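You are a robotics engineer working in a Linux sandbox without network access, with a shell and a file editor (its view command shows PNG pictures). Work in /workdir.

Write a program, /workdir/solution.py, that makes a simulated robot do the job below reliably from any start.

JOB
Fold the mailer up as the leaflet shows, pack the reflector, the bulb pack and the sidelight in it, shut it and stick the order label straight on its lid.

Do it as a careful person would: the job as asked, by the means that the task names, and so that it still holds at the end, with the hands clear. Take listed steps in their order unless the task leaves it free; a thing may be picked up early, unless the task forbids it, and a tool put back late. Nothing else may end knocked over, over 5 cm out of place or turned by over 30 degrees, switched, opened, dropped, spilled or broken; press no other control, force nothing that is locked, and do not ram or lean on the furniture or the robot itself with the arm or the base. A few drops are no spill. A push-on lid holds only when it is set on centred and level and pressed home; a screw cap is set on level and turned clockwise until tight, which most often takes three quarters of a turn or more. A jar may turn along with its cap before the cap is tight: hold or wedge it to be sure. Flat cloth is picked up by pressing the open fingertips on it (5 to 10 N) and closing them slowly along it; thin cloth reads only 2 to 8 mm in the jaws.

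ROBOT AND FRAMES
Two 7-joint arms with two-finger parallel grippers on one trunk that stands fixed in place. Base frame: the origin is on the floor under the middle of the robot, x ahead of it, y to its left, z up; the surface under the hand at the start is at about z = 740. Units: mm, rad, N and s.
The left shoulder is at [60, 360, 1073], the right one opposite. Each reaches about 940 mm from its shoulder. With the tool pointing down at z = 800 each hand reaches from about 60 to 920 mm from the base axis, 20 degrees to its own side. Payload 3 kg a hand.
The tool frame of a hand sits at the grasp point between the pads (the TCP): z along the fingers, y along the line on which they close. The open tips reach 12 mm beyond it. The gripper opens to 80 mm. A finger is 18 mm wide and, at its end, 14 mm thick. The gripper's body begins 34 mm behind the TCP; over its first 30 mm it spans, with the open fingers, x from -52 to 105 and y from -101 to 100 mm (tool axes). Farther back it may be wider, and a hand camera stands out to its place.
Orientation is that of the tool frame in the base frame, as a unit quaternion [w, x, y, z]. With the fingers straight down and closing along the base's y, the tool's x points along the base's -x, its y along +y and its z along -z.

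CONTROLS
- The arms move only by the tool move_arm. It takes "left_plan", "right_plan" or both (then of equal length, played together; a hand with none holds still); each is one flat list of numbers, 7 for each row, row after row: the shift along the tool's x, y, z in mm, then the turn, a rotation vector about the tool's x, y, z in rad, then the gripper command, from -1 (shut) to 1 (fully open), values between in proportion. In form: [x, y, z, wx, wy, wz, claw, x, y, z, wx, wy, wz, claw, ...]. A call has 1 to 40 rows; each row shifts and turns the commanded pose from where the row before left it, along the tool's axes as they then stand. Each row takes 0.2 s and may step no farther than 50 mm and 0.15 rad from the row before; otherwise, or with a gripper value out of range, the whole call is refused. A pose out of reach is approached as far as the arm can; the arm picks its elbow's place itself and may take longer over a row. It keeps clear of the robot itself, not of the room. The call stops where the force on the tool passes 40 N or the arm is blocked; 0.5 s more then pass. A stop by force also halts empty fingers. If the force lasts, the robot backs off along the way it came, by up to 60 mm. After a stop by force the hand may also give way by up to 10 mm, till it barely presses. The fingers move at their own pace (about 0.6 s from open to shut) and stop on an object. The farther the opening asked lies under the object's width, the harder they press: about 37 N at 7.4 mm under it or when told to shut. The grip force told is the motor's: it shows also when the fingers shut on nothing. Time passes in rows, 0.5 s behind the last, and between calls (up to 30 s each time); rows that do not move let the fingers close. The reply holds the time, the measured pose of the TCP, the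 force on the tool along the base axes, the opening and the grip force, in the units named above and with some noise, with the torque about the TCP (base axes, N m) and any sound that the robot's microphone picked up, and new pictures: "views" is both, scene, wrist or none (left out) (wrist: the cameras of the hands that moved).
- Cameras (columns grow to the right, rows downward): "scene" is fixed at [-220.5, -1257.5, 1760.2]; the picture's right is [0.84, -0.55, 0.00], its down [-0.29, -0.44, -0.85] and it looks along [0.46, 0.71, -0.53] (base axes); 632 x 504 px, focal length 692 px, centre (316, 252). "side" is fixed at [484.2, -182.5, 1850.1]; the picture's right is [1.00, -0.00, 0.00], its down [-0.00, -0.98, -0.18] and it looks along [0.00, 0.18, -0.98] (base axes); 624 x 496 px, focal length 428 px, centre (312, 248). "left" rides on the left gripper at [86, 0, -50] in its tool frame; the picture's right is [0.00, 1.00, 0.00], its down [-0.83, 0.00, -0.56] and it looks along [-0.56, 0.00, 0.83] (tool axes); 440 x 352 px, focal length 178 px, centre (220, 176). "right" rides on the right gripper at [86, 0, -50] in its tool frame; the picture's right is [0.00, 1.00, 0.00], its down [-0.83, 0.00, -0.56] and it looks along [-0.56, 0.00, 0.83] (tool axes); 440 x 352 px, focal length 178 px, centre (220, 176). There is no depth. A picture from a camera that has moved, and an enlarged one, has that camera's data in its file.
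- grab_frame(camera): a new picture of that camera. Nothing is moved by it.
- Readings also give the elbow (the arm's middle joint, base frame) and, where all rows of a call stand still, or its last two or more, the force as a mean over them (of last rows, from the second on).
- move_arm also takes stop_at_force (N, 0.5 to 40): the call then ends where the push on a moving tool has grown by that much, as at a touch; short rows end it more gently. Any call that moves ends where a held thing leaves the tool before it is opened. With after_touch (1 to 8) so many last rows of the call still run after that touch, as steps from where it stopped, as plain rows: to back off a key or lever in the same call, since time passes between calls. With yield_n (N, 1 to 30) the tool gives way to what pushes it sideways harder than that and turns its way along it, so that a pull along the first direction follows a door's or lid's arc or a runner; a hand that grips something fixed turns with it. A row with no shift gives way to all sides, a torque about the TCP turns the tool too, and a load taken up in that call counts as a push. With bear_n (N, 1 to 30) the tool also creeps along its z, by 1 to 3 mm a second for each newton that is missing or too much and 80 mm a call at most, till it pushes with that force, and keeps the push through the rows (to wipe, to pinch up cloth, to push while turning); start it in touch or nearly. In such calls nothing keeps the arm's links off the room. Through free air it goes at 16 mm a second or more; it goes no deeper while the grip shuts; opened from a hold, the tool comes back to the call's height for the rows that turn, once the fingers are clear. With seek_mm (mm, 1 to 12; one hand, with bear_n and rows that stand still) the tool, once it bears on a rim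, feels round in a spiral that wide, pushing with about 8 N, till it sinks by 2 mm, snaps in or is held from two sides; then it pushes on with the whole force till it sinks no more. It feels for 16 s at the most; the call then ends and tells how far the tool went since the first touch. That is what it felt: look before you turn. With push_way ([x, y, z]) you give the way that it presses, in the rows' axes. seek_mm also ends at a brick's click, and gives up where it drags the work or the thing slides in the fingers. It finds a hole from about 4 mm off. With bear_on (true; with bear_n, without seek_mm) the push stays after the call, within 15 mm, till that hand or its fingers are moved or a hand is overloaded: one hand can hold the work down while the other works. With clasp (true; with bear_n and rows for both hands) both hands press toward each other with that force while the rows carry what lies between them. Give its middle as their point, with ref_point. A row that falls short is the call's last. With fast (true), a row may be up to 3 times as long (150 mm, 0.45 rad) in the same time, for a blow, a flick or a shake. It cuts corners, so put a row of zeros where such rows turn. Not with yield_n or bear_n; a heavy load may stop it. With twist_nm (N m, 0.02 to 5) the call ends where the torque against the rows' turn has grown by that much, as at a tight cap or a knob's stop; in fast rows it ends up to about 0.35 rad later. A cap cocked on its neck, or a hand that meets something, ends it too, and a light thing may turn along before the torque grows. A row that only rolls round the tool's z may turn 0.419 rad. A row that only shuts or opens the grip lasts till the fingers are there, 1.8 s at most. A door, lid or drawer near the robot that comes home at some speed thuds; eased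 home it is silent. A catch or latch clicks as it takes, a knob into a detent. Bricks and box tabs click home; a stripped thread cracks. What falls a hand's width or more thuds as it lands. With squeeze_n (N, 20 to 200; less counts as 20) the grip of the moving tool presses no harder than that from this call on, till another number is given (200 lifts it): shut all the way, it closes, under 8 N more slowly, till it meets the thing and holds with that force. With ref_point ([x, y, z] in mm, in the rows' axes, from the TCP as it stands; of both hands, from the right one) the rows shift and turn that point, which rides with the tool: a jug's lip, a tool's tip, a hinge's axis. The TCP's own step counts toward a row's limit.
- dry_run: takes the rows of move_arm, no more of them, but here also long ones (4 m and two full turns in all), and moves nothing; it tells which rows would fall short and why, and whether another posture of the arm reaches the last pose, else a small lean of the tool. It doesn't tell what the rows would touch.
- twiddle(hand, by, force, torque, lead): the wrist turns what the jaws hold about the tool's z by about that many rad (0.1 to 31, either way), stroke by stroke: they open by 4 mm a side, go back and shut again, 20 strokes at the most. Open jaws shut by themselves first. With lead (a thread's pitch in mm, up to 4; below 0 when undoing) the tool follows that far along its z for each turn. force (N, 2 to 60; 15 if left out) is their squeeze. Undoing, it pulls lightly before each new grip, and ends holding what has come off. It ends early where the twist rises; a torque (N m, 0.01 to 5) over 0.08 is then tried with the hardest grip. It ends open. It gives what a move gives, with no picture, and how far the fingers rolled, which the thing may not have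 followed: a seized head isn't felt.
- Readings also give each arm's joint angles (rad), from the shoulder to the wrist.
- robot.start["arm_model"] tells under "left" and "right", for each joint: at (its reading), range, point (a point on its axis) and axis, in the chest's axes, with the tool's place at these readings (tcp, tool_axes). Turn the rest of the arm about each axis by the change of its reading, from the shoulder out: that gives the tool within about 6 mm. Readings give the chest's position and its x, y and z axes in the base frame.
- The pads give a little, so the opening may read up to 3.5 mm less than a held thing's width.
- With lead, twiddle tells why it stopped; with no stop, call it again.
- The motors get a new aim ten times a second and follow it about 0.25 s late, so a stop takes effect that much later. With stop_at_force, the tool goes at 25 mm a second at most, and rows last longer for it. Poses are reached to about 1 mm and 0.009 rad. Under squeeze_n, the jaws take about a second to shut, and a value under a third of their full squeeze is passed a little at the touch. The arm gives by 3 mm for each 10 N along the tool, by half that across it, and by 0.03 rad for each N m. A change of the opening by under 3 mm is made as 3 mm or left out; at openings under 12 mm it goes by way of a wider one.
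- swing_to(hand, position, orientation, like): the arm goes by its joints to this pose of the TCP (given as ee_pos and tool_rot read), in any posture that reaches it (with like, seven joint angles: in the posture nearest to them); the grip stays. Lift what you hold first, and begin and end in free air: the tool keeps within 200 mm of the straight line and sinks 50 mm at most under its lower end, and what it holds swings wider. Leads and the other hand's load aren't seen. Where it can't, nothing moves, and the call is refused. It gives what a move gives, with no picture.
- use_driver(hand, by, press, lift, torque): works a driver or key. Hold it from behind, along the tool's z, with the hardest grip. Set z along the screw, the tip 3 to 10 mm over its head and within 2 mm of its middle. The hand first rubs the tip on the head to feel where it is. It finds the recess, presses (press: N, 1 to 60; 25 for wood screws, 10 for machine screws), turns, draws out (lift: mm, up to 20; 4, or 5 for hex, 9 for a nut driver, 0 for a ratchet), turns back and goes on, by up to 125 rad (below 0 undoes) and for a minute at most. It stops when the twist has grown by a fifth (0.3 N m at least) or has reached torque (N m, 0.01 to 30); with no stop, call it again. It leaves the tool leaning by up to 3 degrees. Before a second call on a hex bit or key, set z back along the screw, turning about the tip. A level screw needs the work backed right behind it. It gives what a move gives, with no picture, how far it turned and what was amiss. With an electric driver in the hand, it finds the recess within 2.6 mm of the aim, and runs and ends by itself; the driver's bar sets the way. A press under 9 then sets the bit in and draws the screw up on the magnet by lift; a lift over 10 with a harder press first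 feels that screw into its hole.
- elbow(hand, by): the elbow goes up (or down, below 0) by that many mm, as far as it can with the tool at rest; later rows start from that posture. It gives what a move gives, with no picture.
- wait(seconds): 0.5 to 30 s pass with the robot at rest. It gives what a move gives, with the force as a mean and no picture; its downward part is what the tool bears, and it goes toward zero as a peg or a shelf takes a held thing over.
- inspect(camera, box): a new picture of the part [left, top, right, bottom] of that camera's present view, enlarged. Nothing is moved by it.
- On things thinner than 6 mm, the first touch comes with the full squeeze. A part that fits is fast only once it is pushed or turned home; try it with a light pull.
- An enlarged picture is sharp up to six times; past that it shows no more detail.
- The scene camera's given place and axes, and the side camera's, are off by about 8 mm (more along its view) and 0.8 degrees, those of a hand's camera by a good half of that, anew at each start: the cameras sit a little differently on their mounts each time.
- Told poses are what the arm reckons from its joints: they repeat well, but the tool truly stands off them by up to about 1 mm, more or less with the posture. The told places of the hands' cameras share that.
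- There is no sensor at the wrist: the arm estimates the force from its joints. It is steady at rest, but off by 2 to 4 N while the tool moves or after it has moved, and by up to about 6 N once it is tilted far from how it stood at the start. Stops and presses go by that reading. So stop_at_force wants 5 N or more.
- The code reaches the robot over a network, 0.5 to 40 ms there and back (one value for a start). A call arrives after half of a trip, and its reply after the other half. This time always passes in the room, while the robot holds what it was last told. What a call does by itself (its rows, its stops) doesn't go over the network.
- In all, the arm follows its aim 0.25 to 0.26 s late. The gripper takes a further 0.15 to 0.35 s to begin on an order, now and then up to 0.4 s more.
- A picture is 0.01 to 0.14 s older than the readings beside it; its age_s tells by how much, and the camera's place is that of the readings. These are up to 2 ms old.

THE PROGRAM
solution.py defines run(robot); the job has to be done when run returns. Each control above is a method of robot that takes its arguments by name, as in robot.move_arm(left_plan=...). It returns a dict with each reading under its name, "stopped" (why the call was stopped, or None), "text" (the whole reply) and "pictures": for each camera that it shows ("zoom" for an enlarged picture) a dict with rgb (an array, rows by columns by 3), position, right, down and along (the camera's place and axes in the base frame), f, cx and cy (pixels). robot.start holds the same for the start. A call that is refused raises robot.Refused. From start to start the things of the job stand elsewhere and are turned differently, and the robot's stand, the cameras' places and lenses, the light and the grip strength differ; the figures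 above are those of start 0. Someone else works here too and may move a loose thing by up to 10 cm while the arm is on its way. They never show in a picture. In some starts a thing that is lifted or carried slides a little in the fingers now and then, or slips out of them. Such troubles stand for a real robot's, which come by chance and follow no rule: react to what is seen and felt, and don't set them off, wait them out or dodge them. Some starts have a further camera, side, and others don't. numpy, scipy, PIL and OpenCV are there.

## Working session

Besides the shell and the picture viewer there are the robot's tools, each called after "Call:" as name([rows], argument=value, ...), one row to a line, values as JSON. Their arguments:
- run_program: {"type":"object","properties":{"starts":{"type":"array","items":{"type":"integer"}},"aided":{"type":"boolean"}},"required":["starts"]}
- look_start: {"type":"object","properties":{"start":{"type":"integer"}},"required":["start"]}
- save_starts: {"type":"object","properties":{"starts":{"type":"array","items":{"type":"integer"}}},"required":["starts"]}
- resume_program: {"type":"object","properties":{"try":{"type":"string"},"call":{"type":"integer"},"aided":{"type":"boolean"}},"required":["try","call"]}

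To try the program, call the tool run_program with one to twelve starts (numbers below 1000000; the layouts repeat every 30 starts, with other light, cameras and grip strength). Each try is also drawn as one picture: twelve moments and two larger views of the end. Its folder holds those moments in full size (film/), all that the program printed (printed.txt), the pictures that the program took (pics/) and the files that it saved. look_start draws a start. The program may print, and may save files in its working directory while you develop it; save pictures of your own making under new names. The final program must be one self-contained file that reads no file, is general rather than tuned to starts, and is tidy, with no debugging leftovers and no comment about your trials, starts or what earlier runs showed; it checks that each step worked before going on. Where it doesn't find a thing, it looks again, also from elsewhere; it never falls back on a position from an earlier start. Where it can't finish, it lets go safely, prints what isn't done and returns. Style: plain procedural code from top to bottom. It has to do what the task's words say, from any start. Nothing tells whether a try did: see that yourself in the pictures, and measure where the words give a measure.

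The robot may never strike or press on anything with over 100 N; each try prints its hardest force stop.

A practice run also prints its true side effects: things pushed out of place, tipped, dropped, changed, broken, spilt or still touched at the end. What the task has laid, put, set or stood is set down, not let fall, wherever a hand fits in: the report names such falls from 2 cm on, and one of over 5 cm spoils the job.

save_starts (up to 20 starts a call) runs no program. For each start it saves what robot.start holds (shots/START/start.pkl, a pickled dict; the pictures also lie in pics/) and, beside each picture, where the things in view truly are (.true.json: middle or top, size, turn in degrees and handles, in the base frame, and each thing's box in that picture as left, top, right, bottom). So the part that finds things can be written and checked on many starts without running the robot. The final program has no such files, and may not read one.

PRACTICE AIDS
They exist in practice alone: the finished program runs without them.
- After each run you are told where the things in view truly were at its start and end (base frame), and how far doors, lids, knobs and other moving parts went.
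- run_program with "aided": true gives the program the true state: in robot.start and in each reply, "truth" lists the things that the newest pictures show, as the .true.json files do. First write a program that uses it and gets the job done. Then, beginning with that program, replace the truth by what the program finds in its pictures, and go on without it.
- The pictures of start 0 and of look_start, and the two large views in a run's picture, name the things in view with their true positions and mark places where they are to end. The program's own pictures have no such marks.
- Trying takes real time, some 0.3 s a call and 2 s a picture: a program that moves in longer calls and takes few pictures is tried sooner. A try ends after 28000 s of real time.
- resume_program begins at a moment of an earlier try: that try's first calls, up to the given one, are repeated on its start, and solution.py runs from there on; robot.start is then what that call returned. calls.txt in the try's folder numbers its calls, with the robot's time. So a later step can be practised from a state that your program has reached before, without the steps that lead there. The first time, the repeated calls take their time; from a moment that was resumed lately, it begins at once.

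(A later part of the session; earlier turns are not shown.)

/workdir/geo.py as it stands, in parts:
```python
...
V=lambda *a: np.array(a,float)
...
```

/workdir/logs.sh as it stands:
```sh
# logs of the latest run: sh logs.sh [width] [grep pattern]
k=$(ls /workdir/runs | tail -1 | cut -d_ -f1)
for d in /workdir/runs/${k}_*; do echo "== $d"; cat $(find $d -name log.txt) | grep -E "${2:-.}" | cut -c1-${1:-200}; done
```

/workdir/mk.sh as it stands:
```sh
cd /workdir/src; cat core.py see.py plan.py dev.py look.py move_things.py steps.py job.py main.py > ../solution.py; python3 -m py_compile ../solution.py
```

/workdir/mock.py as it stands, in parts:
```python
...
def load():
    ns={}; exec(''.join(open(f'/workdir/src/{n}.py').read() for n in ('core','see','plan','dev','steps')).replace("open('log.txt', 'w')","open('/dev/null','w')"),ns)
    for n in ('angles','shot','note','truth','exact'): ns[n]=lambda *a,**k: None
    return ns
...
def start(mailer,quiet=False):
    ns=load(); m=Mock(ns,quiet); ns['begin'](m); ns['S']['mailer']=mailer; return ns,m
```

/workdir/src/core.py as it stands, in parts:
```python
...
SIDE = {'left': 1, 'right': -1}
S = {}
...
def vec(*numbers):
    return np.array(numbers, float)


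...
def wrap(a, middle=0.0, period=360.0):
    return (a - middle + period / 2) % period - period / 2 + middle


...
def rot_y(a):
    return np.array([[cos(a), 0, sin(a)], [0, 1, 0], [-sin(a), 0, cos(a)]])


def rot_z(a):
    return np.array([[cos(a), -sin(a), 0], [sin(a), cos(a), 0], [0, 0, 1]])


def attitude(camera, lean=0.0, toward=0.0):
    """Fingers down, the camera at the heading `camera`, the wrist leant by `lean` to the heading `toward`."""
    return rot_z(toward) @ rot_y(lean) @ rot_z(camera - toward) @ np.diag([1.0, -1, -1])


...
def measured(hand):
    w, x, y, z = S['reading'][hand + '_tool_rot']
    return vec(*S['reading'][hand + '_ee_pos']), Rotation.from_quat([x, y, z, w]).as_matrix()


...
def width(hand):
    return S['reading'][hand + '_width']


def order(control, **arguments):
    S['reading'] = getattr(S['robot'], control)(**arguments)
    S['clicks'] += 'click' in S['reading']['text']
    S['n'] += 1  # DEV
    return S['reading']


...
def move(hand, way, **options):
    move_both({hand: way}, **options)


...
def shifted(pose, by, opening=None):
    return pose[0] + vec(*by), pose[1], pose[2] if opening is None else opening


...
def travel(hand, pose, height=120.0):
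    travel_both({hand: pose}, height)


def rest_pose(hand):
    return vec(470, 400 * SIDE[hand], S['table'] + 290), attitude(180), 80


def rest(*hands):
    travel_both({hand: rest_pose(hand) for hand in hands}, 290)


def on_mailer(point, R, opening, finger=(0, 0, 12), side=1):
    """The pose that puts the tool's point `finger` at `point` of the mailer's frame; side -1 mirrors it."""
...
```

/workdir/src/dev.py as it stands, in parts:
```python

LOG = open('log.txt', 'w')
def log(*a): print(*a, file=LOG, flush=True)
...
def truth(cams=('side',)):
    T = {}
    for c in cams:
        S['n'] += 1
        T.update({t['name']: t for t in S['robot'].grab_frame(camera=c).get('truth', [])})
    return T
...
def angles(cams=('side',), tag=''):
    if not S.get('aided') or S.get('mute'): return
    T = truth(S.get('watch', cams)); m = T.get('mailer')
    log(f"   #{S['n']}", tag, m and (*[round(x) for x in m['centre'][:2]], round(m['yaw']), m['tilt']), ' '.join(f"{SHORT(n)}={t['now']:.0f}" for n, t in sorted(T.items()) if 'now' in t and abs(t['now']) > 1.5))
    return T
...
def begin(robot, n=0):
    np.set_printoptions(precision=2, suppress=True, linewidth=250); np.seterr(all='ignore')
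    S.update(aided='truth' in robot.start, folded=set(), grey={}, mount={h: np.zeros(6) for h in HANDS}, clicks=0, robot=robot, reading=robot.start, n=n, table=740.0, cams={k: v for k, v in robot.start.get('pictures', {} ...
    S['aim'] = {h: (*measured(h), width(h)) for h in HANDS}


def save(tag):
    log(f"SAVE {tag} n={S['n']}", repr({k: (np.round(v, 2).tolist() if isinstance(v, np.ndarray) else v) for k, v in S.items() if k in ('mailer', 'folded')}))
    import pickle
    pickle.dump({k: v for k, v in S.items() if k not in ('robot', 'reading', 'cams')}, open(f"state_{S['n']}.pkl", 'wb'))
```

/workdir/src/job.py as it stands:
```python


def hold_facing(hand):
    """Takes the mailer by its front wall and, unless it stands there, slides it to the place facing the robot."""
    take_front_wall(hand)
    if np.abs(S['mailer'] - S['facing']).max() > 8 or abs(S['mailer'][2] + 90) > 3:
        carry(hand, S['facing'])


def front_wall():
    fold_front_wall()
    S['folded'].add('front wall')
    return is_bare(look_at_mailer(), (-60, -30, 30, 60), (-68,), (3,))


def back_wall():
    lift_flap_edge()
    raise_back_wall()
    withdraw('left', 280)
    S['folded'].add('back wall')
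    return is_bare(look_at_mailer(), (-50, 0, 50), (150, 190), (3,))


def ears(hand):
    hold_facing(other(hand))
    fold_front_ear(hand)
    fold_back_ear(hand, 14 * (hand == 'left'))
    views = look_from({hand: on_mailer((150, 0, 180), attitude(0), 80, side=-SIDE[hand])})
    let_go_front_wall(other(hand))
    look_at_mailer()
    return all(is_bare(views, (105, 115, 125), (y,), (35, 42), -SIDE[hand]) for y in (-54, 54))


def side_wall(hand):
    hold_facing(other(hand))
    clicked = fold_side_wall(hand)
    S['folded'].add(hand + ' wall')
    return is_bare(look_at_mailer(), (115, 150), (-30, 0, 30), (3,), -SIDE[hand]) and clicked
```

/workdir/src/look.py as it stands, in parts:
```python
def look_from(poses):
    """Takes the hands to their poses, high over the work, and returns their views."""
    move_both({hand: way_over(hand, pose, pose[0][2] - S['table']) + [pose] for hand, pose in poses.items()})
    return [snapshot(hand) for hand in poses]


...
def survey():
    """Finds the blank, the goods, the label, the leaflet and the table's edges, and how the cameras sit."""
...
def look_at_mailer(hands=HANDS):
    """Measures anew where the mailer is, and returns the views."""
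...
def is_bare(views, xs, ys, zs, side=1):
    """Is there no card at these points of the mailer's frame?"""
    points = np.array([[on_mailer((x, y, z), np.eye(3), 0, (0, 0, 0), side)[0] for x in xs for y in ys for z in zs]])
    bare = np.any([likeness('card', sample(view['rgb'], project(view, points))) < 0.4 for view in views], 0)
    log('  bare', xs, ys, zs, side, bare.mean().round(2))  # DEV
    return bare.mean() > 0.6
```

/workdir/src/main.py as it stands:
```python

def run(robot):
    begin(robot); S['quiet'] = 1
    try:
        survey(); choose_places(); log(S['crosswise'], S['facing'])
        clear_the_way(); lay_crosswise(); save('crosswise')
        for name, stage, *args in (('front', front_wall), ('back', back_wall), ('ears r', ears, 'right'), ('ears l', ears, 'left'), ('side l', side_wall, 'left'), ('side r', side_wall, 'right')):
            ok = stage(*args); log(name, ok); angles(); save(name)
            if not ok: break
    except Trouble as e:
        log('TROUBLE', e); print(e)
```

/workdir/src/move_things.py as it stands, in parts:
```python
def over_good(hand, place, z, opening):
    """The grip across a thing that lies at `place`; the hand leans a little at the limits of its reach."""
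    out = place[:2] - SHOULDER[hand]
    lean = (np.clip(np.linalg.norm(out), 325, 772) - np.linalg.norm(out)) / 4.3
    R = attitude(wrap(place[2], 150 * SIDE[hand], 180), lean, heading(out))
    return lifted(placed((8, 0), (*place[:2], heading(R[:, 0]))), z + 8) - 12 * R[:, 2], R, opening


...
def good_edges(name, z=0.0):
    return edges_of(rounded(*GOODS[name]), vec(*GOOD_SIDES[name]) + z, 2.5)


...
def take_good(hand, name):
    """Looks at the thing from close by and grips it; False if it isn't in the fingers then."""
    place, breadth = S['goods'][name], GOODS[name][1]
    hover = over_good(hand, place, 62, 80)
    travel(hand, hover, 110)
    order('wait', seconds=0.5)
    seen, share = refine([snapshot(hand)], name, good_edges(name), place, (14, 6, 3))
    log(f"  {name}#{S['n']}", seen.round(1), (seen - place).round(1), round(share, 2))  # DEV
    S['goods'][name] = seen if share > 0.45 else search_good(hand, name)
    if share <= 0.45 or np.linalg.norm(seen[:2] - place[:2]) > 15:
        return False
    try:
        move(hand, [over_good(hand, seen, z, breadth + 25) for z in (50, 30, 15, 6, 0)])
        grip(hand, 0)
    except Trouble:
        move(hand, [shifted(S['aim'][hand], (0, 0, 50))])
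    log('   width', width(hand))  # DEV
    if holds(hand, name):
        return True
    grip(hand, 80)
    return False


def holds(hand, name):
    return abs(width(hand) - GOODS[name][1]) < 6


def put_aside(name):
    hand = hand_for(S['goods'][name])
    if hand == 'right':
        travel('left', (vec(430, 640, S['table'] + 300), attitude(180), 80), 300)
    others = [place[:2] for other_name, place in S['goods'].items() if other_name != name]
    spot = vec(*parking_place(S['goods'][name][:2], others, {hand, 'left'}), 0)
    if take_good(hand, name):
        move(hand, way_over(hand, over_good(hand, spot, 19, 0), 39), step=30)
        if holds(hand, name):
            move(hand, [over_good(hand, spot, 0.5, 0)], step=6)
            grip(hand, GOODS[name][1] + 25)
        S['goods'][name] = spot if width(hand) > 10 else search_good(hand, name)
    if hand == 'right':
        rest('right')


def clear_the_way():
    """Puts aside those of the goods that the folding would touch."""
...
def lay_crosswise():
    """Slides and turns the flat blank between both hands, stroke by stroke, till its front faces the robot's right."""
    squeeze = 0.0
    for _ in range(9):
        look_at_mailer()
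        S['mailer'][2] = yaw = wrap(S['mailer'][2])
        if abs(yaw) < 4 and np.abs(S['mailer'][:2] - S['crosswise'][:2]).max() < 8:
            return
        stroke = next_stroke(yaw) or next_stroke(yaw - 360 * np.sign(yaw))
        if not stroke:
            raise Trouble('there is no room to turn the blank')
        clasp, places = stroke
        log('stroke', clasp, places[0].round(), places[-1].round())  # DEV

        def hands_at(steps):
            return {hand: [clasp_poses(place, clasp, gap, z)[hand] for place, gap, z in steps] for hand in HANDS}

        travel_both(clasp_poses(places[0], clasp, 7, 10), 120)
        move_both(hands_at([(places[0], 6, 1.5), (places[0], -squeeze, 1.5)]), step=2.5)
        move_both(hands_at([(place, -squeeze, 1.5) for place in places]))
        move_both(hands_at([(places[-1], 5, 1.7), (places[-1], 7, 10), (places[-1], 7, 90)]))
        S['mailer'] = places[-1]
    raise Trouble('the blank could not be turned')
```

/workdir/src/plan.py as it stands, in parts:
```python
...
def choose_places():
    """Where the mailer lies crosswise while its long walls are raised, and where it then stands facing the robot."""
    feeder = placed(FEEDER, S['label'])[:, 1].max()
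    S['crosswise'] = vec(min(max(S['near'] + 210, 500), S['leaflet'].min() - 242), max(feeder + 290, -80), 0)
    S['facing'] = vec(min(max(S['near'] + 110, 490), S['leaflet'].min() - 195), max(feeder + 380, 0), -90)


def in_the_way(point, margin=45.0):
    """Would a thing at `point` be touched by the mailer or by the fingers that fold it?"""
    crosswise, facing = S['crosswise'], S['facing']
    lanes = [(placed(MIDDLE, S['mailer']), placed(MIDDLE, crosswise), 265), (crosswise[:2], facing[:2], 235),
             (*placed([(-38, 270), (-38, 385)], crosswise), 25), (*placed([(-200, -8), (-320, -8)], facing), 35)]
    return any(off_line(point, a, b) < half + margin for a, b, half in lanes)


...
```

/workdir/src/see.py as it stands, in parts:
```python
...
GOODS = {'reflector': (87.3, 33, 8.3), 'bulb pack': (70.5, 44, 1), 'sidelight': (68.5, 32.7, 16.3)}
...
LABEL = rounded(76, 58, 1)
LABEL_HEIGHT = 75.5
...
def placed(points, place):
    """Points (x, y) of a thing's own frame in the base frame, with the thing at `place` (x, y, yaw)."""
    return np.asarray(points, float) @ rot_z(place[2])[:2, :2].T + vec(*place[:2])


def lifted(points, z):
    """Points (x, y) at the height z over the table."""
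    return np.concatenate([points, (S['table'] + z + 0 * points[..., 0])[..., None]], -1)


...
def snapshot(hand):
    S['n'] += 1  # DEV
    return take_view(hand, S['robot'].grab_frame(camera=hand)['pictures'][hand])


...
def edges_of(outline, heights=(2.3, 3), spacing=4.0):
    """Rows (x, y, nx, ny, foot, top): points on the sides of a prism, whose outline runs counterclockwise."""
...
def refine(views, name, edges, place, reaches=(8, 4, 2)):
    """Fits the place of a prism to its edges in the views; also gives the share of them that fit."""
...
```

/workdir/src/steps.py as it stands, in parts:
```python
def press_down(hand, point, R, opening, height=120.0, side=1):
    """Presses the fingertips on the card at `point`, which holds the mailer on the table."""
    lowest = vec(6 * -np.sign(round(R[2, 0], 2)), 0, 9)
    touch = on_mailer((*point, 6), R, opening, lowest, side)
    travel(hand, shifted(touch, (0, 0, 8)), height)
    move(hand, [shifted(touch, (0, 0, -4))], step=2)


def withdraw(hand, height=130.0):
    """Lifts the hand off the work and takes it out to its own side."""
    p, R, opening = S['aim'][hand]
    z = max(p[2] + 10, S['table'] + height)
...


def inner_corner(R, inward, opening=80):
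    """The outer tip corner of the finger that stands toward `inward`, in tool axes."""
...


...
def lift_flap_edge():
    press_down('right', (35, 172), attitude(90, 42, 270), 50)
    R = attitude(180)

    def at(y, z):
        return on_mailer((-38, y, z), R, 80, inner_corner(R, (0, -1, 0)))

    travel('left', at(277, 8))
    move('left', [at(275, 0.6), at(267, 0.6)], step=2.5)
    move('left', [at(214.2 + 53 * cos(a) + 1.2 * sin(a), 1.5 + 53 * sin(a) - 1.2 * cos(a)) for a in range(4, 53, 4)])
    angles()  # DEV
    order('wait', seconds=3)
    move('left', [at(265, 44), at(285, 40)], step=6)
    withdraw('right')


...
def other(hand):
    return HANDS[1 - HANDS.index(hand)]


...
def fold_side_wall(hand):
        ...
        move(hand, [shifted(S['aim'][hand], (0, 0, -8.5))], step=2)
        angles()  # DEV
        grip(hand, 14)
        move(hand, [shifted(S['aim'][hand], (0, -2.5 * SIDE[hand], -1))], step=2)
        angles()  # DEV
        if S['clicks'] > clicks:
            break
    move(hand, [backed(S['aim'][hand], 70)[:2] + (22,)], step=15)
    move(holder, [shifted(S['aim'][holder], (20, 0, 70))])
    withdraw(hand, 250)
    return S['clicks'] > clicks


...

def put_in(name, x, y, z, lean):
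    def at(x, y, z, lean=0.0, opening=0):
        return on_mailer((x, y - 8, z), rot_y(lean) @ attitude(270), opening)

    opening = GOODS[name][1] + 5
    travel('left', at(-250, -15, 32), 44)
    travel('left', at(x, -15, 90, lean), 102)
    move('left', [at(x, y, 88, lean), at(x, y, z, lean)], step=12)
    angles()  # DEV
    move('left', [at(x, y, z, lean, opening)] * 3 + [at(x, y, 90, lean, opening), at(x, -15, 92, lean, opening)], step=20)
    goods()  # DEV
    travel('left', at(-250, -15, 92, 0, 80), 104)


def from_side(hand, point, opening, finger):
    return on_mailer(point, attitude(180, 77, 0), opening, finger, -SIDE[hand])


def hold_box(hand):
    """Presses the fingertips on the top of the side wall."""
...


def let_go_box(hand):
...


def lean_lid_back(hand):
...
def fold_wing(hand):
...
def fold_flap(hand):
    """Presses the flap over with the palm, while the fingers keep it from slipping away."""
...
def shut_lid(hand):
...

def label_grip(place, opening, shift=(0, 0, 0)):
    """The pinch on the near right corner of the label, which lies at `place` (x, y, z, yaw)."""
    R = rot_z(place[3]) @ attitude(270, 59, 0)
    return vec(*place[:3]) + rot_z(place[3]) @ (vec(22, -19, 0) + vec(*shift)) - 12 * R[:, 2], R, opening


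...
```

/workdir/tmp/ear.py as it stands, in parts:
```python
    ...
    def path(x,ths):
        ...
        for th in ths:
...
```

```bash
cd /workdir && python3 - <<'EOF'
s=open('src/core.py').read()
s=s.replace("    return vec(470, 400 * SIDE[hand], S['table'] + 290), attitude(180), 80","    return vec(490, S['mailer'][1] + 340 * SIDE[hand], S['table'] + 290), attitude(180), 80")
open('src/core.py','w').write(s)

s=open('src/look.py').read()
s=s.replace("""            S['mailer'] = place
            return views""","""            S['mailer'] = place
            rest(*hands)
            return views""")
open('src/look.py','w').write(s)

s=open('src/move_things.py').read()
s=s.replace('''def put_aside(name):''','''def in_hand(hand, name):
    """The place (x, y, yaw) of the held thing, with x from the fingertips toward the camera."""
    view, (p, R) = snapshot(hand), measured(hand)
    upright = attitude(0) @ R.T
    view.update(position=upright @ (view['position'] - p) + vec(0, 0, S['table'] + 20), axes=upright @ view['axes'])
    place, share = refine([view], name, good_edges(name), (-8, 0, 0), (24, 10, 4))
    log(f"   in hand#{S['n']}", name, place.round(1), round(share, 2), width(hand))  # DEV
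    return place


def put_aside(name):''')
s=s.replace("""        if holds(hand, name):
            move(hand, [over_good(hand, spot, 0.5, 0)], step=6)""","""        in_hand(hand, name)  # DEV
        if holds(hand, name):
            move(hand, [over_good(hand, spot, 0.5, 0)], step=6)""")
open('src/move_things.py','w').write(s)

s=open('src/steps.py').read()
s=s.replace("press_down('right', (35, 172), attitude(90, 42, 270), 50)","press_down('right', (-40, 170), attitude(55, 42, 235), 40)")
s=s.replace("return on_mailer((-38, y, z), R, 80, inner_corner(R, (0, -1, 0)))","return on_mailer((40, y, z), R, 80, inner_corner(R, (0, -1, 0)))")
a=s.index("def put_in("); b=s.index("def from_side")
s=s[:a]+'''def put_in(name, x, y, z, lean):
    def at(x, y, z, lean=0.0, opening=0):
        return on_mailer((x, y - 8, z), rot_y(lean) @ attitude(270), opening)

    travel('left', at(-230, -15, 32), 44)
    in_hand('left', name)
    travel('left', at(x, -15, 90, lean), 102)
    in_hand('left', name)
    opening = width('left') + 9
    move('left', [at(x, y, 88, lean), at(x, y, z, lean)], step=12)
    angles()  # DEV
    move('left', [at(x, y, z, lean, opening)] * 3 + [at(x, y, 90, lean, opening), at(x, -15, 92, lean, opening)], step=20)
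    goods()  # DEV
    travel('left', at(-230, -15, 92, 0, 80), 104)


'''+s[b:]
a=s.index("def label_grip(")
s=s[:a]+'''def label_grip(opening, shift=(0, 0, 0), lean=59.0):
    """The pinch on the near right corner of the label."""
    turn = rot_z(S['label'][2])
    R = turn @ attitude(270, lean, 0)
    return lifted(S['label'][:2], LABEL_HEIGHT) + turn @ (vec(22, -19, 0) + vec(*shift)) - 12 * R[:, 2], R, opening


def take_label():
    travel('right', label_grip(80, (0, 10, 85), 25), 200)
    order('wait', seconds=0.5)
    place, share = refine([snapshot('right')], 'label', edges_of(LABEL, (LABEL_HEIGHT,) * 2), S['label'], (14, 6, 3))
    log(f"  label#{S['n']}", place.round(1), (place - S['label']).round(1), round(share, 2))  # DEV
    S['label'] = place
    move('right', [label_grip(30, (50, 0, 60), 45), label_grip(30, (35, 0, 4))], step=20)
    move('right', [label_grip(30)], step=8)
    move('right', [label_grip(0, (0, 0, z)) for z in (0, 0, 1, 2, 3, 3, 3)])
    lab()  # DEV
    move('right', [label_grip(0, (0, 0, 15)), label_grip(0, (0, 0, 60))], step=4)
    lab()  # DEV


def stick_label():
    def held(x, z, opening=0):
        return on_mailer((x, -19, 66 + z), attitude(270, 59, 0), opening)

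    def press(x, z, opening=12):
        return on_mailer((x, 0, 66 + z), attitude(180, 25, 180), opening, (9, 0, 12))

    travel('right', held(31.5, 50), 140)
    views = look_from({'left': on_mailer((-20, -29, 275), attitude(180), 80)})
    guess = placed((9.5, 0), S['mailer'])
    log('  held label', refine(views, 'label', edges_of(LABEL, (108,) * 2), (*guess, S['mailer'][2]), (8, 4, 2)), guess, S['mailer'][2])  # DEV
    lab()  # DEV
    move('left', [on_mailer((-150, 0, 200), attitude(180, 25, 180), 12)])
    move('right', [held(32, 35), held(35.5, 26), held(38, 19)], step=3)
    lab()  # DEV
    travel('left', press(-9, 20), 100)
    move('left', [press(-9, 4), press(-9, -2)], step=4)
    lab()  # DEV
    move('right', [held(38, 19, 13)] * 4)
    move('right', [held(57, 22, 13), held(82, 34, 13)], step=4)
    lab()  # DEV
    withdraw('right', 150)
    for x in (-9, 10, 30, 50):
        move('left', [shifted(S['aim']['left'], (0, 0, 14)), press(x, 12, 22), press(x, 12, 22), press(x, 3, 22), press(x, -2, 22)], step=10)
    lab()  # DEV
    withdraw('left', 150)
'''
open('src/steps.py','w').write(s)

s=open('src/job.py').read()
s+='''

def lean_lid():
    hold_box('left')
    lean_lid_back('right')
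    let_go_box('left')
    look_at_mailer()
    return True


def pack(name, *spot):
    if not any(take_good('left', name) for _ in range(4)):
        return False
    put_in(name, *spot)
    return True


def wing(hand):
    hold_box(other(hand))
    fold_wing(hand)
    let_go_box(other(hand))
    return is_bare(look_at_mailer(), (100, 110, 120), (54,), (110, 130), -SIDE[hand])


def shut():
    hold_box('left')
    fold_flap('right')
    shut_lid('right')
    let_go_box('left')
    S['folded'].add('lid')
    return is_bare(look_at_mailer(), (-40, 0, 40), (53,), (110, 130, 150))


def label():
    take_label()
    stick_label()
    look_at_mailer()
    return True


STAGES = [('the front wall', front_wall), ('the back wall', back_wall), ('the right ears', ears, 'right'), ('the left ears', ears, 'left'),
          ('the left side wall', side_wall, 'left'), ('the right side wall', side_wall, 'right'), ('opening the lid', lean_lid),
          ('the reflector', pack, 'reflector', -45, 3, 14, 17), ('the bulb pack', pack, 'bulb pack', -2, 4, 21.5, 0),
          ('the sidelight', pack, 'sidelight', 43, 4, 29.5, -15), ('the left wing', wing, 'left'), ('the right wing', wing, 'right'),
          ('shutting', shut), ('the label', label)]
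'''
open('src/job.py','w').write(s)

s=open('src/dev.py').read()
s+='''
def local(t):
    x, y, yaw = S['mailer']
    return (rot_z(-yaw) @ (vec(*t['centre']) - vec(x, y, S['table']))).round(), round(wrap(t['yaw'] - yaw)), t.get('tilt')
def goods():
    if S.get('aided'):
        T = truth(('side', 'left') if 'side' in S['cams'] else ('scene', 'left')); log('   goods', *[f"{n[0]} {local(T[n])}" for n in GOODS if n in T])
def lab():
    if S.get('aided'):
        T = truth(('scene', 'right')); t = T.get('order label'); log(f"   lab#{S['n']}", t and (t['centre'], t['yaw'], local(t), t['foot_top_z']))
'''
s=s.replace("    T = truth(S.get('watch', cams));","    T = truth(S.get('watch', cams if 'side' in S['cams'] else ('scene',)));")
open('src/dev.py','w').write(s)
open('src/main.py','w').write('''

def run(robot):
    begin(robot); S['quiet'] = 1
    try:
        survey(); choose_places(); log(S['crosswise'], S['facing'])
        clear_the_way(); lay_crosswise(); save('crosswise')
        for name, stage, *args in STAGES:
            ok = stage(*args); log('STAGE', name, ok); angles(); save(name)
            if not ok: break
    except Trouble as e:
        log('TROUBLE', e); print(e)
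''')
EOF
sed -i 's/(\*placed(\[(-38, 270), (-38, 385)\], crosswise), 25)/(*placed([(40, 270), (40, 385)], crosswise), 25)/' src/plan.py
sh mk.sh
cat > tmp/m1.py <<'EOF'
import sys; sys.path.insert(0,'/workdir')
import mock, numpy as np, geo
from geo import V
def load():
    ns={}; exec(''.join(open(f'/workdir/src/{n}.py').read() for n in ('core','see','plan','dev','look','move_things','steps','job')).replace("open('log.txt', 'w')","open('/dev/null','w')"),ns)
    for n in ('angles','shot','note','truth','exact','goods','lab','snapshot','in_hand'): ns[n]=lambda *a,**k: None
    ns['refine']=lambda v,n,e,p,*a: (np.array(p,float),1.0); ns['is_bare']=lambda *a: True; ns['holds']=lambda *a: True
    return ns
mock.load=load
B=V(*map(float,sys.argv[1:3]),0); A=V(*map(float,sys.argv[3:5]),-90); Lb=V(*map(float,sys.argv[5:8]))
ns,m=mock.start(B,True); S=ns['S']; S.update(crosswise=B,facing=A,label=Lb,goods={g:V(480+90*i,A[1]+370,0) for i,g in enumerate(ns['GOODS'])})
for name,stage,*args in ns['STAGES']:
    print('--',name); stage(*args)
print(m.t)
EOF
(python3 tmp/m1.py 662 56 562 146 519 -300 -99 > tmp/o1 2>&1 &  python3 tmp/m1.py 422 -80 469 0 354 -568 -75 > tmp/o2 2>&1; wait); cut -c1-130 tmp/o1; echo; cut -c1-130 tmp/o2
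```

```text
-- the front wall
!!fold_front_wall  r n37 t19 table(44, 'b1') hands 21 arms 78 wrist 55 joint(56, 2) err 0
-- the back wall
!!raise_back_wall  l n40 t91 table(7, 'cam') hands 18 arms 99 wrist 60 joint(53, 2) err 0
-- the right ears
-- the left ears
-- the left side wall
!!withdraw         l n11 t314 table(99, '') hands 2 arms 60 wrist 147 joint(30, 4) err 0
-- the right side wall
!!withdraw         r n11 t390 table(99, '') hands 0 arms 60 wrist 147 joint(38, 4) err 0
-- opening the lid
-- the reflector
-- the bulb pack
-- the sidelight
-- the left wing
-- the right wing
-- shutting
-- the label
!!travel_both      l n7 t621 table(99, '') hands 19 arms 75 wrist 131 joint(39, 4) err 0
!!stick_label      l n6 t622 table(81, 'cam') hands 19 arms 70 wrist 109 joint(43, 4) err 0
644.7999999999997

-- the front wall
!!travel_both      r n10 t8 table(54, 'b1') hands 72 arms 166 wrist 60 joint(5, 4) err 0
!!fold_front_wall  r n37 t18 table(44, 'b1') hands 21 arms 73 wrist 55 joint(8, 4) err 0
-- the back wall
!!travel_both      r n23 t66 table(57, 'b1') hands 222 arms 283 wrist 63 joint(0, 4) err 0
!!raise_back_wall  l n40 t90 table(7, 'cam') hands 18 arms 103 wrist 60 joint(20, 4) err 0
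!!withdraw         r n13 t106 table(55, 'b1') hands 61 arms 131 wrist 61 joint(2, 4) err 0
-- the right ears
-- the left ears
-- the left side wall
!!withdraw         l n11 t314 table(99, '') hands 2 arms 60 wrist 147 joint(20, 4) err 0
-- the right side wall
!!withdraw         r n11 t391 table(99, '') hands 0 arms 60 wrist 147 joint(20, 4) err 0
-- opening the lid
-- the reflector
-- the bulb pack
-- the sidelight
-- the left wing
-- the right wing
-- shutting
-- the label
!!travel_both      l n7 t625 table(99, '') hands 19 arms 75 wrist 131 joint(25, 4) err 0
!!stick_label      l n6 t626 table(81, 'cam') hands 19 arms 70 wrist 109 joint(40, 4) err 0
648.8000000000001
```

```bash
cd /workdir && python3 - <<'EOF'
s=open('src/plan.py').read()
s=s.replace("""    S['crosswise'] = vec(min(max(S['near'] + 210, 500), S['leaflet'].min() - 242), max(feeder + 290, -80), 0)
""","""    x = min(max(S['near'] + 210, 500), S['leaflet'].min() - 242)
    S['crosswise'] = vec(x, max(feeder + 290, -80, 300 - 0.8 * x), 0)
""")
open('src/plan.py','w').write(s)
s=open('src/steps.py').read()
s=s.replace("""    move(holder, [shifted(S['aim'][holder], (20, 0, 70))])
""","""    move(holder, [shifted(S['aim'][holder], (20, 0, 70))])
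    withdraw(holder, 260)
""")
s=s.replace("on_mailer((-20, -29, 275), attitude(180), 80)","on_mailer((-35, -29, 275), attitude(180), 80)")
open('src/steps.py','w').write(s)
EOF
sh mk.sh
```

```text
(no output)
```

Call:
run_program(starts=[5,9,14], aided=true)

```text
start 5: the program ran to its end; ended at 249 s after 120 calls; force stops 0; side effects: none; picture: runs/054_start5/film.png
truly, at the start (base frame, mm): mailer middle [736.0, -32.0, 741.0], turned 77.0 degrees; reflector middle [559.0, 216.0, 748.0], turned -66.0 degrees; mailer inside top [732.0, -31.0, 743.0], turned 77.0 degrees; bulb pack middle [654.0, 229.0, 748.0], turned -29.0 degrees; sidelight middle [648.0, 339.0, 748.0], turned -18.0 degrees; order label middle [519.0, -300.0, 816.0], turned -99.0 degrees; label feeder middle [573.0, -308.0, 777.0], turned -99.0 degrees; mailer left back ear middle [632.0, -119.0, 741.0], turned to 0.0 degrees (shut 90.0, open 0.0); mailer left lid wing middle [553.0, -93.0, 741.0], turned to 0.0 degrees (shut 90.0, open 0.0); mailer left inner wall middle [694.0, -216.0, 741.0], turned to -0.0 degrees (shut 90.0, open 0.0); mailer left wall top middle [701.0, -183.0, 741.0], turned to -0.0 degrees (shut 90.0, open 0.0); mailer left outer wall middle [709.0, -149.0, 741.0], turned to -0.0 degrees (shut 90.0, open 0.0); mailer lid middle [576.0, 5.0, 741.0], turned to -0.0 degrees (shut 90.0, open 0.0); mailer back wall middle [655.0, -13.0, 741.0], turned to -0.0 degrees (shut 90.0, open 0.0); mailer left front ear middle [791.0, -155.0, 741.0], turned to -0.0 degrees (shut 90.0, open 0.0); mailer tuck flap middle [500.0, 22.0, 741.0], turned to -0.0 degrees (shut 90.0, open 0.0)
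truly, at the end (base frame, mm): mailer middle [661.0, 55.0, 741.0], turned -1.0 degrees; reflector middle [554.0, 556.0, 748.0], turned 0.0 degrees; mailer inside top [662.0, 59.0, 743.0], turned -1.0 degrees; bulb pack middle [644.0, 495.0, 748.0], turned 0.0 degrees; sidelight middle [794.0, 389.0, 748.0], turned -2.0 degrees; order label middle [519.0, -300.0, 816.0], turned -99.0 degrees; label feeder middle [573.0, -308.0, 777.0], turned -99.0 degrees; mailer left lid wing middle [564.0, 221.0, 742.0], turned to 0.1 degrees (shut 90.0, open 0.0); mailer tuck flap middle [666.0, 297.0, 742.0], turned to 0.0 degrees (shut 90.0, open 0.0); mailer lid middle [664.0, 220.0, 742.0], turned to -0.0 degrees (shut 90.0, open 0.0); mailer left front ear middle [553.0, 0.0, 771.0], turned to -5.8 degrees (shut 90.0, open 0.0); mailer left back ear middle [555.0, 139.0, 742.0], turned to 0.2 degrees (shut 90.0, open 0.0); mailer front wall middle [661.0, 0.0, 773.0], turned to 84.2 degrees (shut 90.0, open 0.0); mailer back wall middle [663.0, 138.0, 742.0], turned to 0.0 degrees (shut 90.0, open 0.0); mailer right lid wing middle [765.0, 218.0, 742.0], turned to 0.1 degrees (shut 90.0, open 0.0); mailer left inner wall middle [473.0, 59.0, 742.0], turned to 0.2 degrees (shut 90.0, open 0.0)
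truly, parts that move: mailer left back ear turns from 90 (shut) to 0 (open) degrees: 0 at the start, 0 to 0.2 on the way, 0.2 at the end; mailer left lid wing turns from 90 (shut) to 0 (open) degrees: 0 at the start, 0 to 0.1 on the way, 0.1 at the end; mailer left inner wall turns from 90 (shut) to 0 (open) degrees: -0 at the start, -0 to 0.2 on the way, 0.2 at the end; mailer left wall top turns from 90 (shut) to 0 (open) degrees: -0 at the start, -0.2 to -0 on the way, -0.2 at the end; mailer left outer wall turns from 90 (shut) to 0 (open) degrees: -0 at the start, -0 to -0 on the way, 0 at the end; mailer lid turns from 90 (shut) to 0 (open) degrees: -0 at the start, -0 to 0.2 on the way, -0 at the end; mailer back wall turns from 90 (shut) to 0 (open) degrees: -0 at the start, -0 to 0.1 on the way, 0 at the end; mailer left front ear turns from 90 (shut) to 0 (open) degrees: -0 at the start, -17.7 to 0.1 on the way, -5.8 at the end

start 9: the program ran to its end; ended at 82 s after 52 calls; force stops 2, the hardest at 40 N; side effects: sp mailer right back ear is still touched; sp mailer left back ear is still touched; picture: runs/054_start9/film.png
truly, at the start (base frame, mm): mailer middle [402.0, -63.0, 741.0], turned -112.0 degrees; reflector middle [281.0, 283.0, 748.0], turned -68.0 degrees; mailer inside top [406.0, -64.0, 743.0], turned -112.0 degrees; bulb pack middle [515.0, 328.0, 748.0], turned -128.0 degrees; sidelight middle [400.0, 285.0, 748.0], turned 153.0 degrees; order label middle [424.0, -430.0, 816.0], turned -84.0 degrees; mailer lid middle [554.0, -126.0, 741.0], turned to -0.0 degrees (shut 90.0, open 0.0); mailer back wall middle [479.0, -95.0, 741.0], turned to -0.0 degrees (shut 90.0, open 0.0); mailer right lid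 wing middle [516.0, -218.0, 741.0], turned to 0.0 degrees (shut 90.0, open 0.0); mailer right back ear middle [436.0, -193.0, 741.0], turned to 0.0 degrees (shut 90.0, open 0.0); mailer tuck flap middle [626.0, -155.0, 741.0], turned to -0.0 degrees (shut 90.0, open 0.0); mailer left lid wing middle [592.0, -33.0, 741.0], turned to 0.0 degrees (shut 90.0, open 0.0); mailer left back ear middle [518.0, 5.0, 741.0], turned to 0.0 degrees (shut 90.0, open 0.0); mailer right outer wall middle [356.0, -174.0, 741.0], turned to -0.0 degrees (shut 90.0, open 0.0); mailer right wall top middle [343.0, -206.0, 741.0], turned to -0.0 degrees (shut 90.0, open 0.0); mailer left inner wall middle [474.0, 112.0, 741.0], turned to -0.0 degrees (shut 90.0, open 0.0)
truly, at the end (base frame, mm): mailer middle [403.0, -62.0, 742.0], turned -111.0 degrees; reflector middle [394.0, 404.0, 748.0], turned 180.0 degrees; mailer inside top [407.0, -64.0, 743.0], turned -111.0 degrees; bulb pack middle [575.0, 360.0, 748.0], turned -180.0 degrees; sidelight middle [400.0, 285.0, 748.0], turned 153.0 degrees; order label middle [424.0, -430.0, 816.0], turned -84.0 degrees; mailer left back ear middle [518.0, 8.0, 742.0], turned to 0.1 degrees (shut 90.0, open 0.0); mailer right back ear middle [440.0, -192.0, 742.0], turned to 0.5 degrees (shut 90.0, open 0.0); mailer left wall top middle [459.0, 82.0, 742.0], turned to -0.0 degrees (shut 90.0, open 0.0); mailer right wall top middle [347.0, -206.0, 742.0], turned to -0.0 degrees (shut 90.0, open 0.0); mailer left outer wall middle [447.0, 50.0, 742.0], turned to 0.0 degrees (shut 90.0, open 0.0); mailer right outer wall middle [359.0, -174.0, 742.0], turned to 0.0 degrees (shut 90.0, open 0.0); mailer left inner wall middle [472.0, 114.0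, 742.0], turned to -0.0 degrees (shut 90.0, open 0.0); mailer right inner wall middle [334.0, -238.0, 742.0], turned to -0.0 degrees (shut 90.0, open 0.0); mailer right lid wing middle [520.0, -215.0, 742.0], turned to 0.0 degrees (shut 90.0, open 0.0); mailer left lid wing middle [592.0, -29.0, 742.0], turned to 0.0 degrees (shut 90.0, open 0.0)
truly, parts that move: mailer lid turns from 90 (shut) to 0 (open) degrees: -0 at the start, -0 to -0 on the way, -0 at the end; mailer back wall turns from 90 (shut) to 0 (open) degrees: -0 at the start, -0 to -0 on the way, -0 at the end; mailer right lid wing turns from 90 (shut) to 0 (open) degrees: 0 at the start, 0 to 0 on the way, 0 at the end; mailer right back ear turns from 90 (shut) to 0 (open) degrees: 0 at the start, 0 to 0.5 on the way, 0.5 at the end; mailer tuck flap turns from 90 (shut) to 0 (open) degrees: -0 at the start, -0 to -0 on the way, -0 at the end; mailer left lid wing turns from 90 (shut) to 0 (open) degrees: 0 at the start, 0 to 0 on the way, 0 at the end; mailer left back ear turns from 90 (shut) to 0 (open) degrees: 0 at the start, 0 to 0.2 on the way, 0.1 at the end; mailer right outer wall turns from 90 (shut) to 0 (open) degrees: -0 at the start, -0 to -0 on the way, 0 at the end
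the arm was stopped: stopped in row 3 (right hand): the force on the tool passed its limit at 40 N (the readings are from after the stop); the commanded pose is now the measured one

start 14: the program ran to its end; ended at 138 s after 77 calls; force stops 0; side effects: none; picture: runs/054_start14/film.png
truly, at the start (base frame, mm): mailer middle [422.0, -136.0, 741.0], turned 14.0 degrees; reflector middle [491.0, 263.0, 748.0], turned -117.0 degrees; mailer inside top [421.0, -132.0, 743.0], turned 14.0 degrees; bulb pack middle [568.0, 80.0, 748.0], turned 176.0 degrees; sidelight middle [398.0, 197.0, 748.0], turned -158.0 degrees; order label middle [354.0, -568.0, 816.0], turned -75.0 degrees; mailer front wall middle [441.0, -216.0, 741.0], turned to 0.0 degrees (shut 90.0, open 0.0); mailer left front ear middle [337.0, -241.0, 741.0], turned to -0.0 degrees (shut 90.0, open 0.0); mailer right front ear middle [545.0, -190.0, 741.0], turned to -0.0 degrees (shut 90.0, open 0.0); mailer left outer wall middle [305.0, -165.0, 741.0], turned to -0.0 degrees (shut 90.0, open 0.0); label feeder middle [406.0, -554.0, 777.0], turned -75.0 degrees; mailer left wall top middle [271.0, -173.0, 741.0], turned to -0.0 degrees (shut 90.0, open 0.0); mailer right outer wall middle [538.0, -108.0, 741.0], turned to -0.0 degrees (shut 90.0, open 0.0); mailer left inner wall middle [238.0, -181.0, 741.0], turned to -0.0 degrees (shut 90.0, open 0.0); mailer right wall top middle [572.0, -99.0, 741.0], turned to -0.0 degrees (shut 90.0, open 0.0); mailer back wall middle [402.0, -55.0, 741.0], turned to -0.0 degrees (shut 90.0, open 0.0)
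truly, at the end (base frame, mm): mailer middle [444.0, -56.0, 742.0], turned 0.0 degrees; reflector middle [575.0, 285.0, 748.0], turned 0.0 degrees; mailer inside top [444.0, -52.0, 743.0], turned 0.0 degrees; bulb pack middle [696.0, 210.0, 748.0], turned -180.0 degrees; sidelight middle [395.0, 301.0, 748.0], turned 179.0 degrees; order label middle [354.0, -568.0, 816.0], turned -75.0 degrees; mailer tuck flap middle [445.0, 184.0, 753.0], turned to 24.3 degrees (shut 90.0, open 0.0); mailer lid middle [445.0, 109.0, 741.0], turned to 0.0 degrees (shut 90.0, open 0.0); mailer left lid wing middle [345.0, 109.0, 742.0], turned to 0.1 degrees (shut 90.0, open 0.0); mailer back wall middle [444.0, 27.0, 742.0], turned to -0.0 degrees (shut 90.0, open 0.0); mailer left back ear middle [337.0, 26.0, 742.0], turned to 0.2 degrees (shut 90.0, open 0.0); mailer right lid wing middle [545.0, 108.0, 742.0], turned to 0.1 degrees (shut 90.0, open 0.0); mailer right back ear middle [552.0, 25.0, 742.0], turned to 0.1 degrees (shut 90.0, open 0.0); mailer left outer wall middle [324.0, -55.0, 742.0], turned to 0.0 degrees (shut 90.0, open 0.0); mailer left wall top middle [289.0, -55.0, 742.0], turned to -0.0 degrees (shut 90.0, open 0.0); mailer front wall middle [443.0, -110.0, 773.0], turned to 85.1 degrees (shut 90.0, open 0.0)
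truly, parts that move: mailer front wall turns from 90 (shut) to 0 (open) degrees: 0 at the start, -0.1 to 144.3 on the way, 85.1 at the end; mailer left front ear turns from 90 (shut) to 0 (open) degrees: -0 at the start, -21.9 to 0.1 on the way, -8.8 at the end; mailer right front ear turns from 90 (shut) to 0 (open) degrees: -0 at the start, -21.9 to 0.3 on the way, -8.8 at the end; mailer left outer wall turns from 90 (shut) to 0 (open) degrees: -0 at the start, -0 to -0 on the way, 0 at the end; mailer left wall top turns from 90 (shut) to 0 (open) degrees: -0 at the start, -0 to -0 on the way, -0 at the end; mailer right outer wall turns from 90 (shut) to 0 (open) degrees: -0 at the start, -0 to 0.2 on the way, 0 at the end; mailer left inner wall turns from 90 (shut) to 0 (open) degrees: -0 at the start, -0 to -0 on the way, 0 at the end; mailer right wall top turns from 90 (shut) to 0 (open) degrees: -0 at the start, -0 to -0 on the way, 0 at the end
the arm was stopped: a pose is out of reach
```

```bash
cd /workdir; sh logs.sh 170 | awk '/^==|SAVE cross/{p=1} /^blank/{p=0} p' | grep -v "drift\|^#\|SAVE" | head -150
```

```text
== /workdir/runs/054_start14
   #60  (445, -55, 0, 0) fw=143 lfe=-15 rfe=-15
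  look#66 [444.3 -54.9  -0. ] moved [-0.2  1.3 -0.8] 0.84
  bare (-60, -30, 30, 60) (-68,) (3,) 1 1.0
STAGE the front wall True
   #68  (445, -55, 0, 0) fw=85 lfe=-9 rfe=-9
   #74  (444, -56, 0, 0) tf=49
TROUBLE the arm was stopped: a pose is out of reach
== /workdir/runs/054_start5
   #84  (663, 57, 0, 0) fw=142 lfe=-12 rfe=-12
  look#90 [663.7  56.6  -0.3] moved [ 0.4  1.2 -0.6] 0.86
  bare (-60, -30, 30, 60) (-68,) (3,) 1 1.0
STAGE the front wall True
   #92  (663, 57, 0, 0) fw=84 lfe=-6
   #98  (661, 55, -1, 0) 
   #107  (661, 55, -1, 0) lfe=-6
   #110  (662, 55, -1, 0) fw=84 lfe=-6 rfe=-6
   #113  (662, 55, -1, 0) lfe=-6
  look#118 [661.9  55.1  -1.1] moved [-1.8 -1.5 -0.9] 0.78
  bare (-50, 0, 50) (150, 190) (3,) 1 0.0
STAGE the back wall False
   #120  (661, 55, -1, 0) fw=84 lfe=-6
== /workdir/runs/054_start9
```

```bash
cd /workdir && tail -8 runs/054_start9/log.txt | cut -c1-200; echo; grep -A12 "#92 " runs/054_start5/log.txt | cut -c1-200; echo;  grep -A12 "#68 " runs/054_start14/log.txt | cut -c1-250; sh logs.sh 120 "in hand"
```

```text
    drift#49 l [-0.5 -1.5  1.7] [ 6. -2.  2.]
    drift#49 r [-0.4  0.  -0.4] [ 2.  2. -0.]
stroke (((-131.5, 78), (131.5, 78)), ((90, 0), (90, 0))) [ 402.  -64. -112.] [430. -69. -45.]
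    drift#50 l [ 0.2  2.  -0.8] [ 2. -0. -2.]
    drift#50 r [-0.1  0.2  0.5] [-1.  4. -2.]
#52 t82 l p -148 73 2 e -0.8 -17.7 -0.5 F -2 -1 -1 w0 stopped in row 3 (right hand): the force on the tool passed its limit at 40
#52 t82 r p 148 81 1 e -10.2 18.7 0.5 F 6 -1 -1 w10 stopped in row 3 (right hand): the force on the tool passed its limit at 40
TROUBLE the arm was stopped: stopped in row 3 (right hand): the force on the tool passed its limit at 40 N (the readings are from after the stop); the commanded pose is now the measured one

   #92  (663, 57, 0, 0) fw=84 lfe=-6
SAVE the front wall n=92 {'folded': {'front wall'}, 'mailer': [663.66, 56.65, -0.26]}
    drift#93 r [0.  0.  0.1] [ 1. -2. -2.]
#94 t173 r p -36 175 8 e -0.1 0.2 -4.6 F -0 4 6 w40 
    drift#95 l [-0.6  0.2 -0.7] [2. 4. 4.]
#96 t178 l p 40 324 1 e -0.3 -3.9 0.0 F 0 8 -1 w79 
   #98  (661, 55, -1, 0) 
    drift#102 r [ 0.7  0.3 -0.7] [-2.  0. -4.]
#103 t197 r p -189 -0 3 e 1.2 0.2 -3.7 F -3 -1 9 w66 
    drift#104 l [ 0.3 -0.3  0.4] [ 2. -0.  1.]
   #107  (661, 55, -1, 0) lfe=-6
   #110  (662, 55, -1, 0) fw=84 lfe=-6 rfe=-6
   #113  (662, 55, -1, 0) lfe=-6

   #68  (445, -55, 0, 0) fw=85 lfe=-9 rfe=-9
SAVE the front wall n=68 {'folded': {'front wall'}, 'mailer': [444.27, -54.88, -0.03]}
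    drift#69 r [-1.5 -1.  -0.1] [-1. -1.  2.]
#70 t124 r p -36 175 9 e -0.1 0.3 -5.5 F 1 -2 15 w40 
    drift#71 l [ 0.2 -0.8 -0.2] [ 2.  4. -2.]
#72 t128 l p 40 324 1 e -0.3 -3.0 -0.7 F -1 11 0 w79 
#73 t131 l p 40 303 44 e -0.2 -2.2 -1.5 F -1 11 2 w79 
   #74  (444, -56, 0, 0) tf=49
#77 t138 r p -37 175 114 e 77.0 -478.0 6.6 F -1 -0 -1 w40  right hand out of reach, approached as far as the arm can: row 4 (row 4: the arm would meet the other arm; short by 6.0 mm and 0.0 rad)
TROUBLE the arm was stopped: a pose is out of reach
== /workdir/runs/054_start14
   in hand#22 reflector [-6.5 -1.1 -0.6] 0.52 31.4
   in hand#31 sidelight [-7.  -0.8 -1. ] 0.7 30.0
   in hand#40 bulb pack [-6.  -1.4  0.2] 0.49 42.0
== /workdir/runs/054_start5
   in hand#22 sidelight [-8.   0.1 -1.5] 0.73 30.0
   in hand#31 bulb pack [-5.6  0.   0.1] 0.67 42.6
   in hand#40 reflector [-7.4  0.1 -0.4] 0.81 31.5
== /workdir/runs/054_start9
   in hand#22 bulb pack [-5.3 -0.4  0.2] 0.49 42.0
   in hand#32 reflector [-8.   0.3 -0.2] 0.9 31.4
   in hand#43 reflector [-6.1 -0.2 -0.5] 0.74 31.4
```

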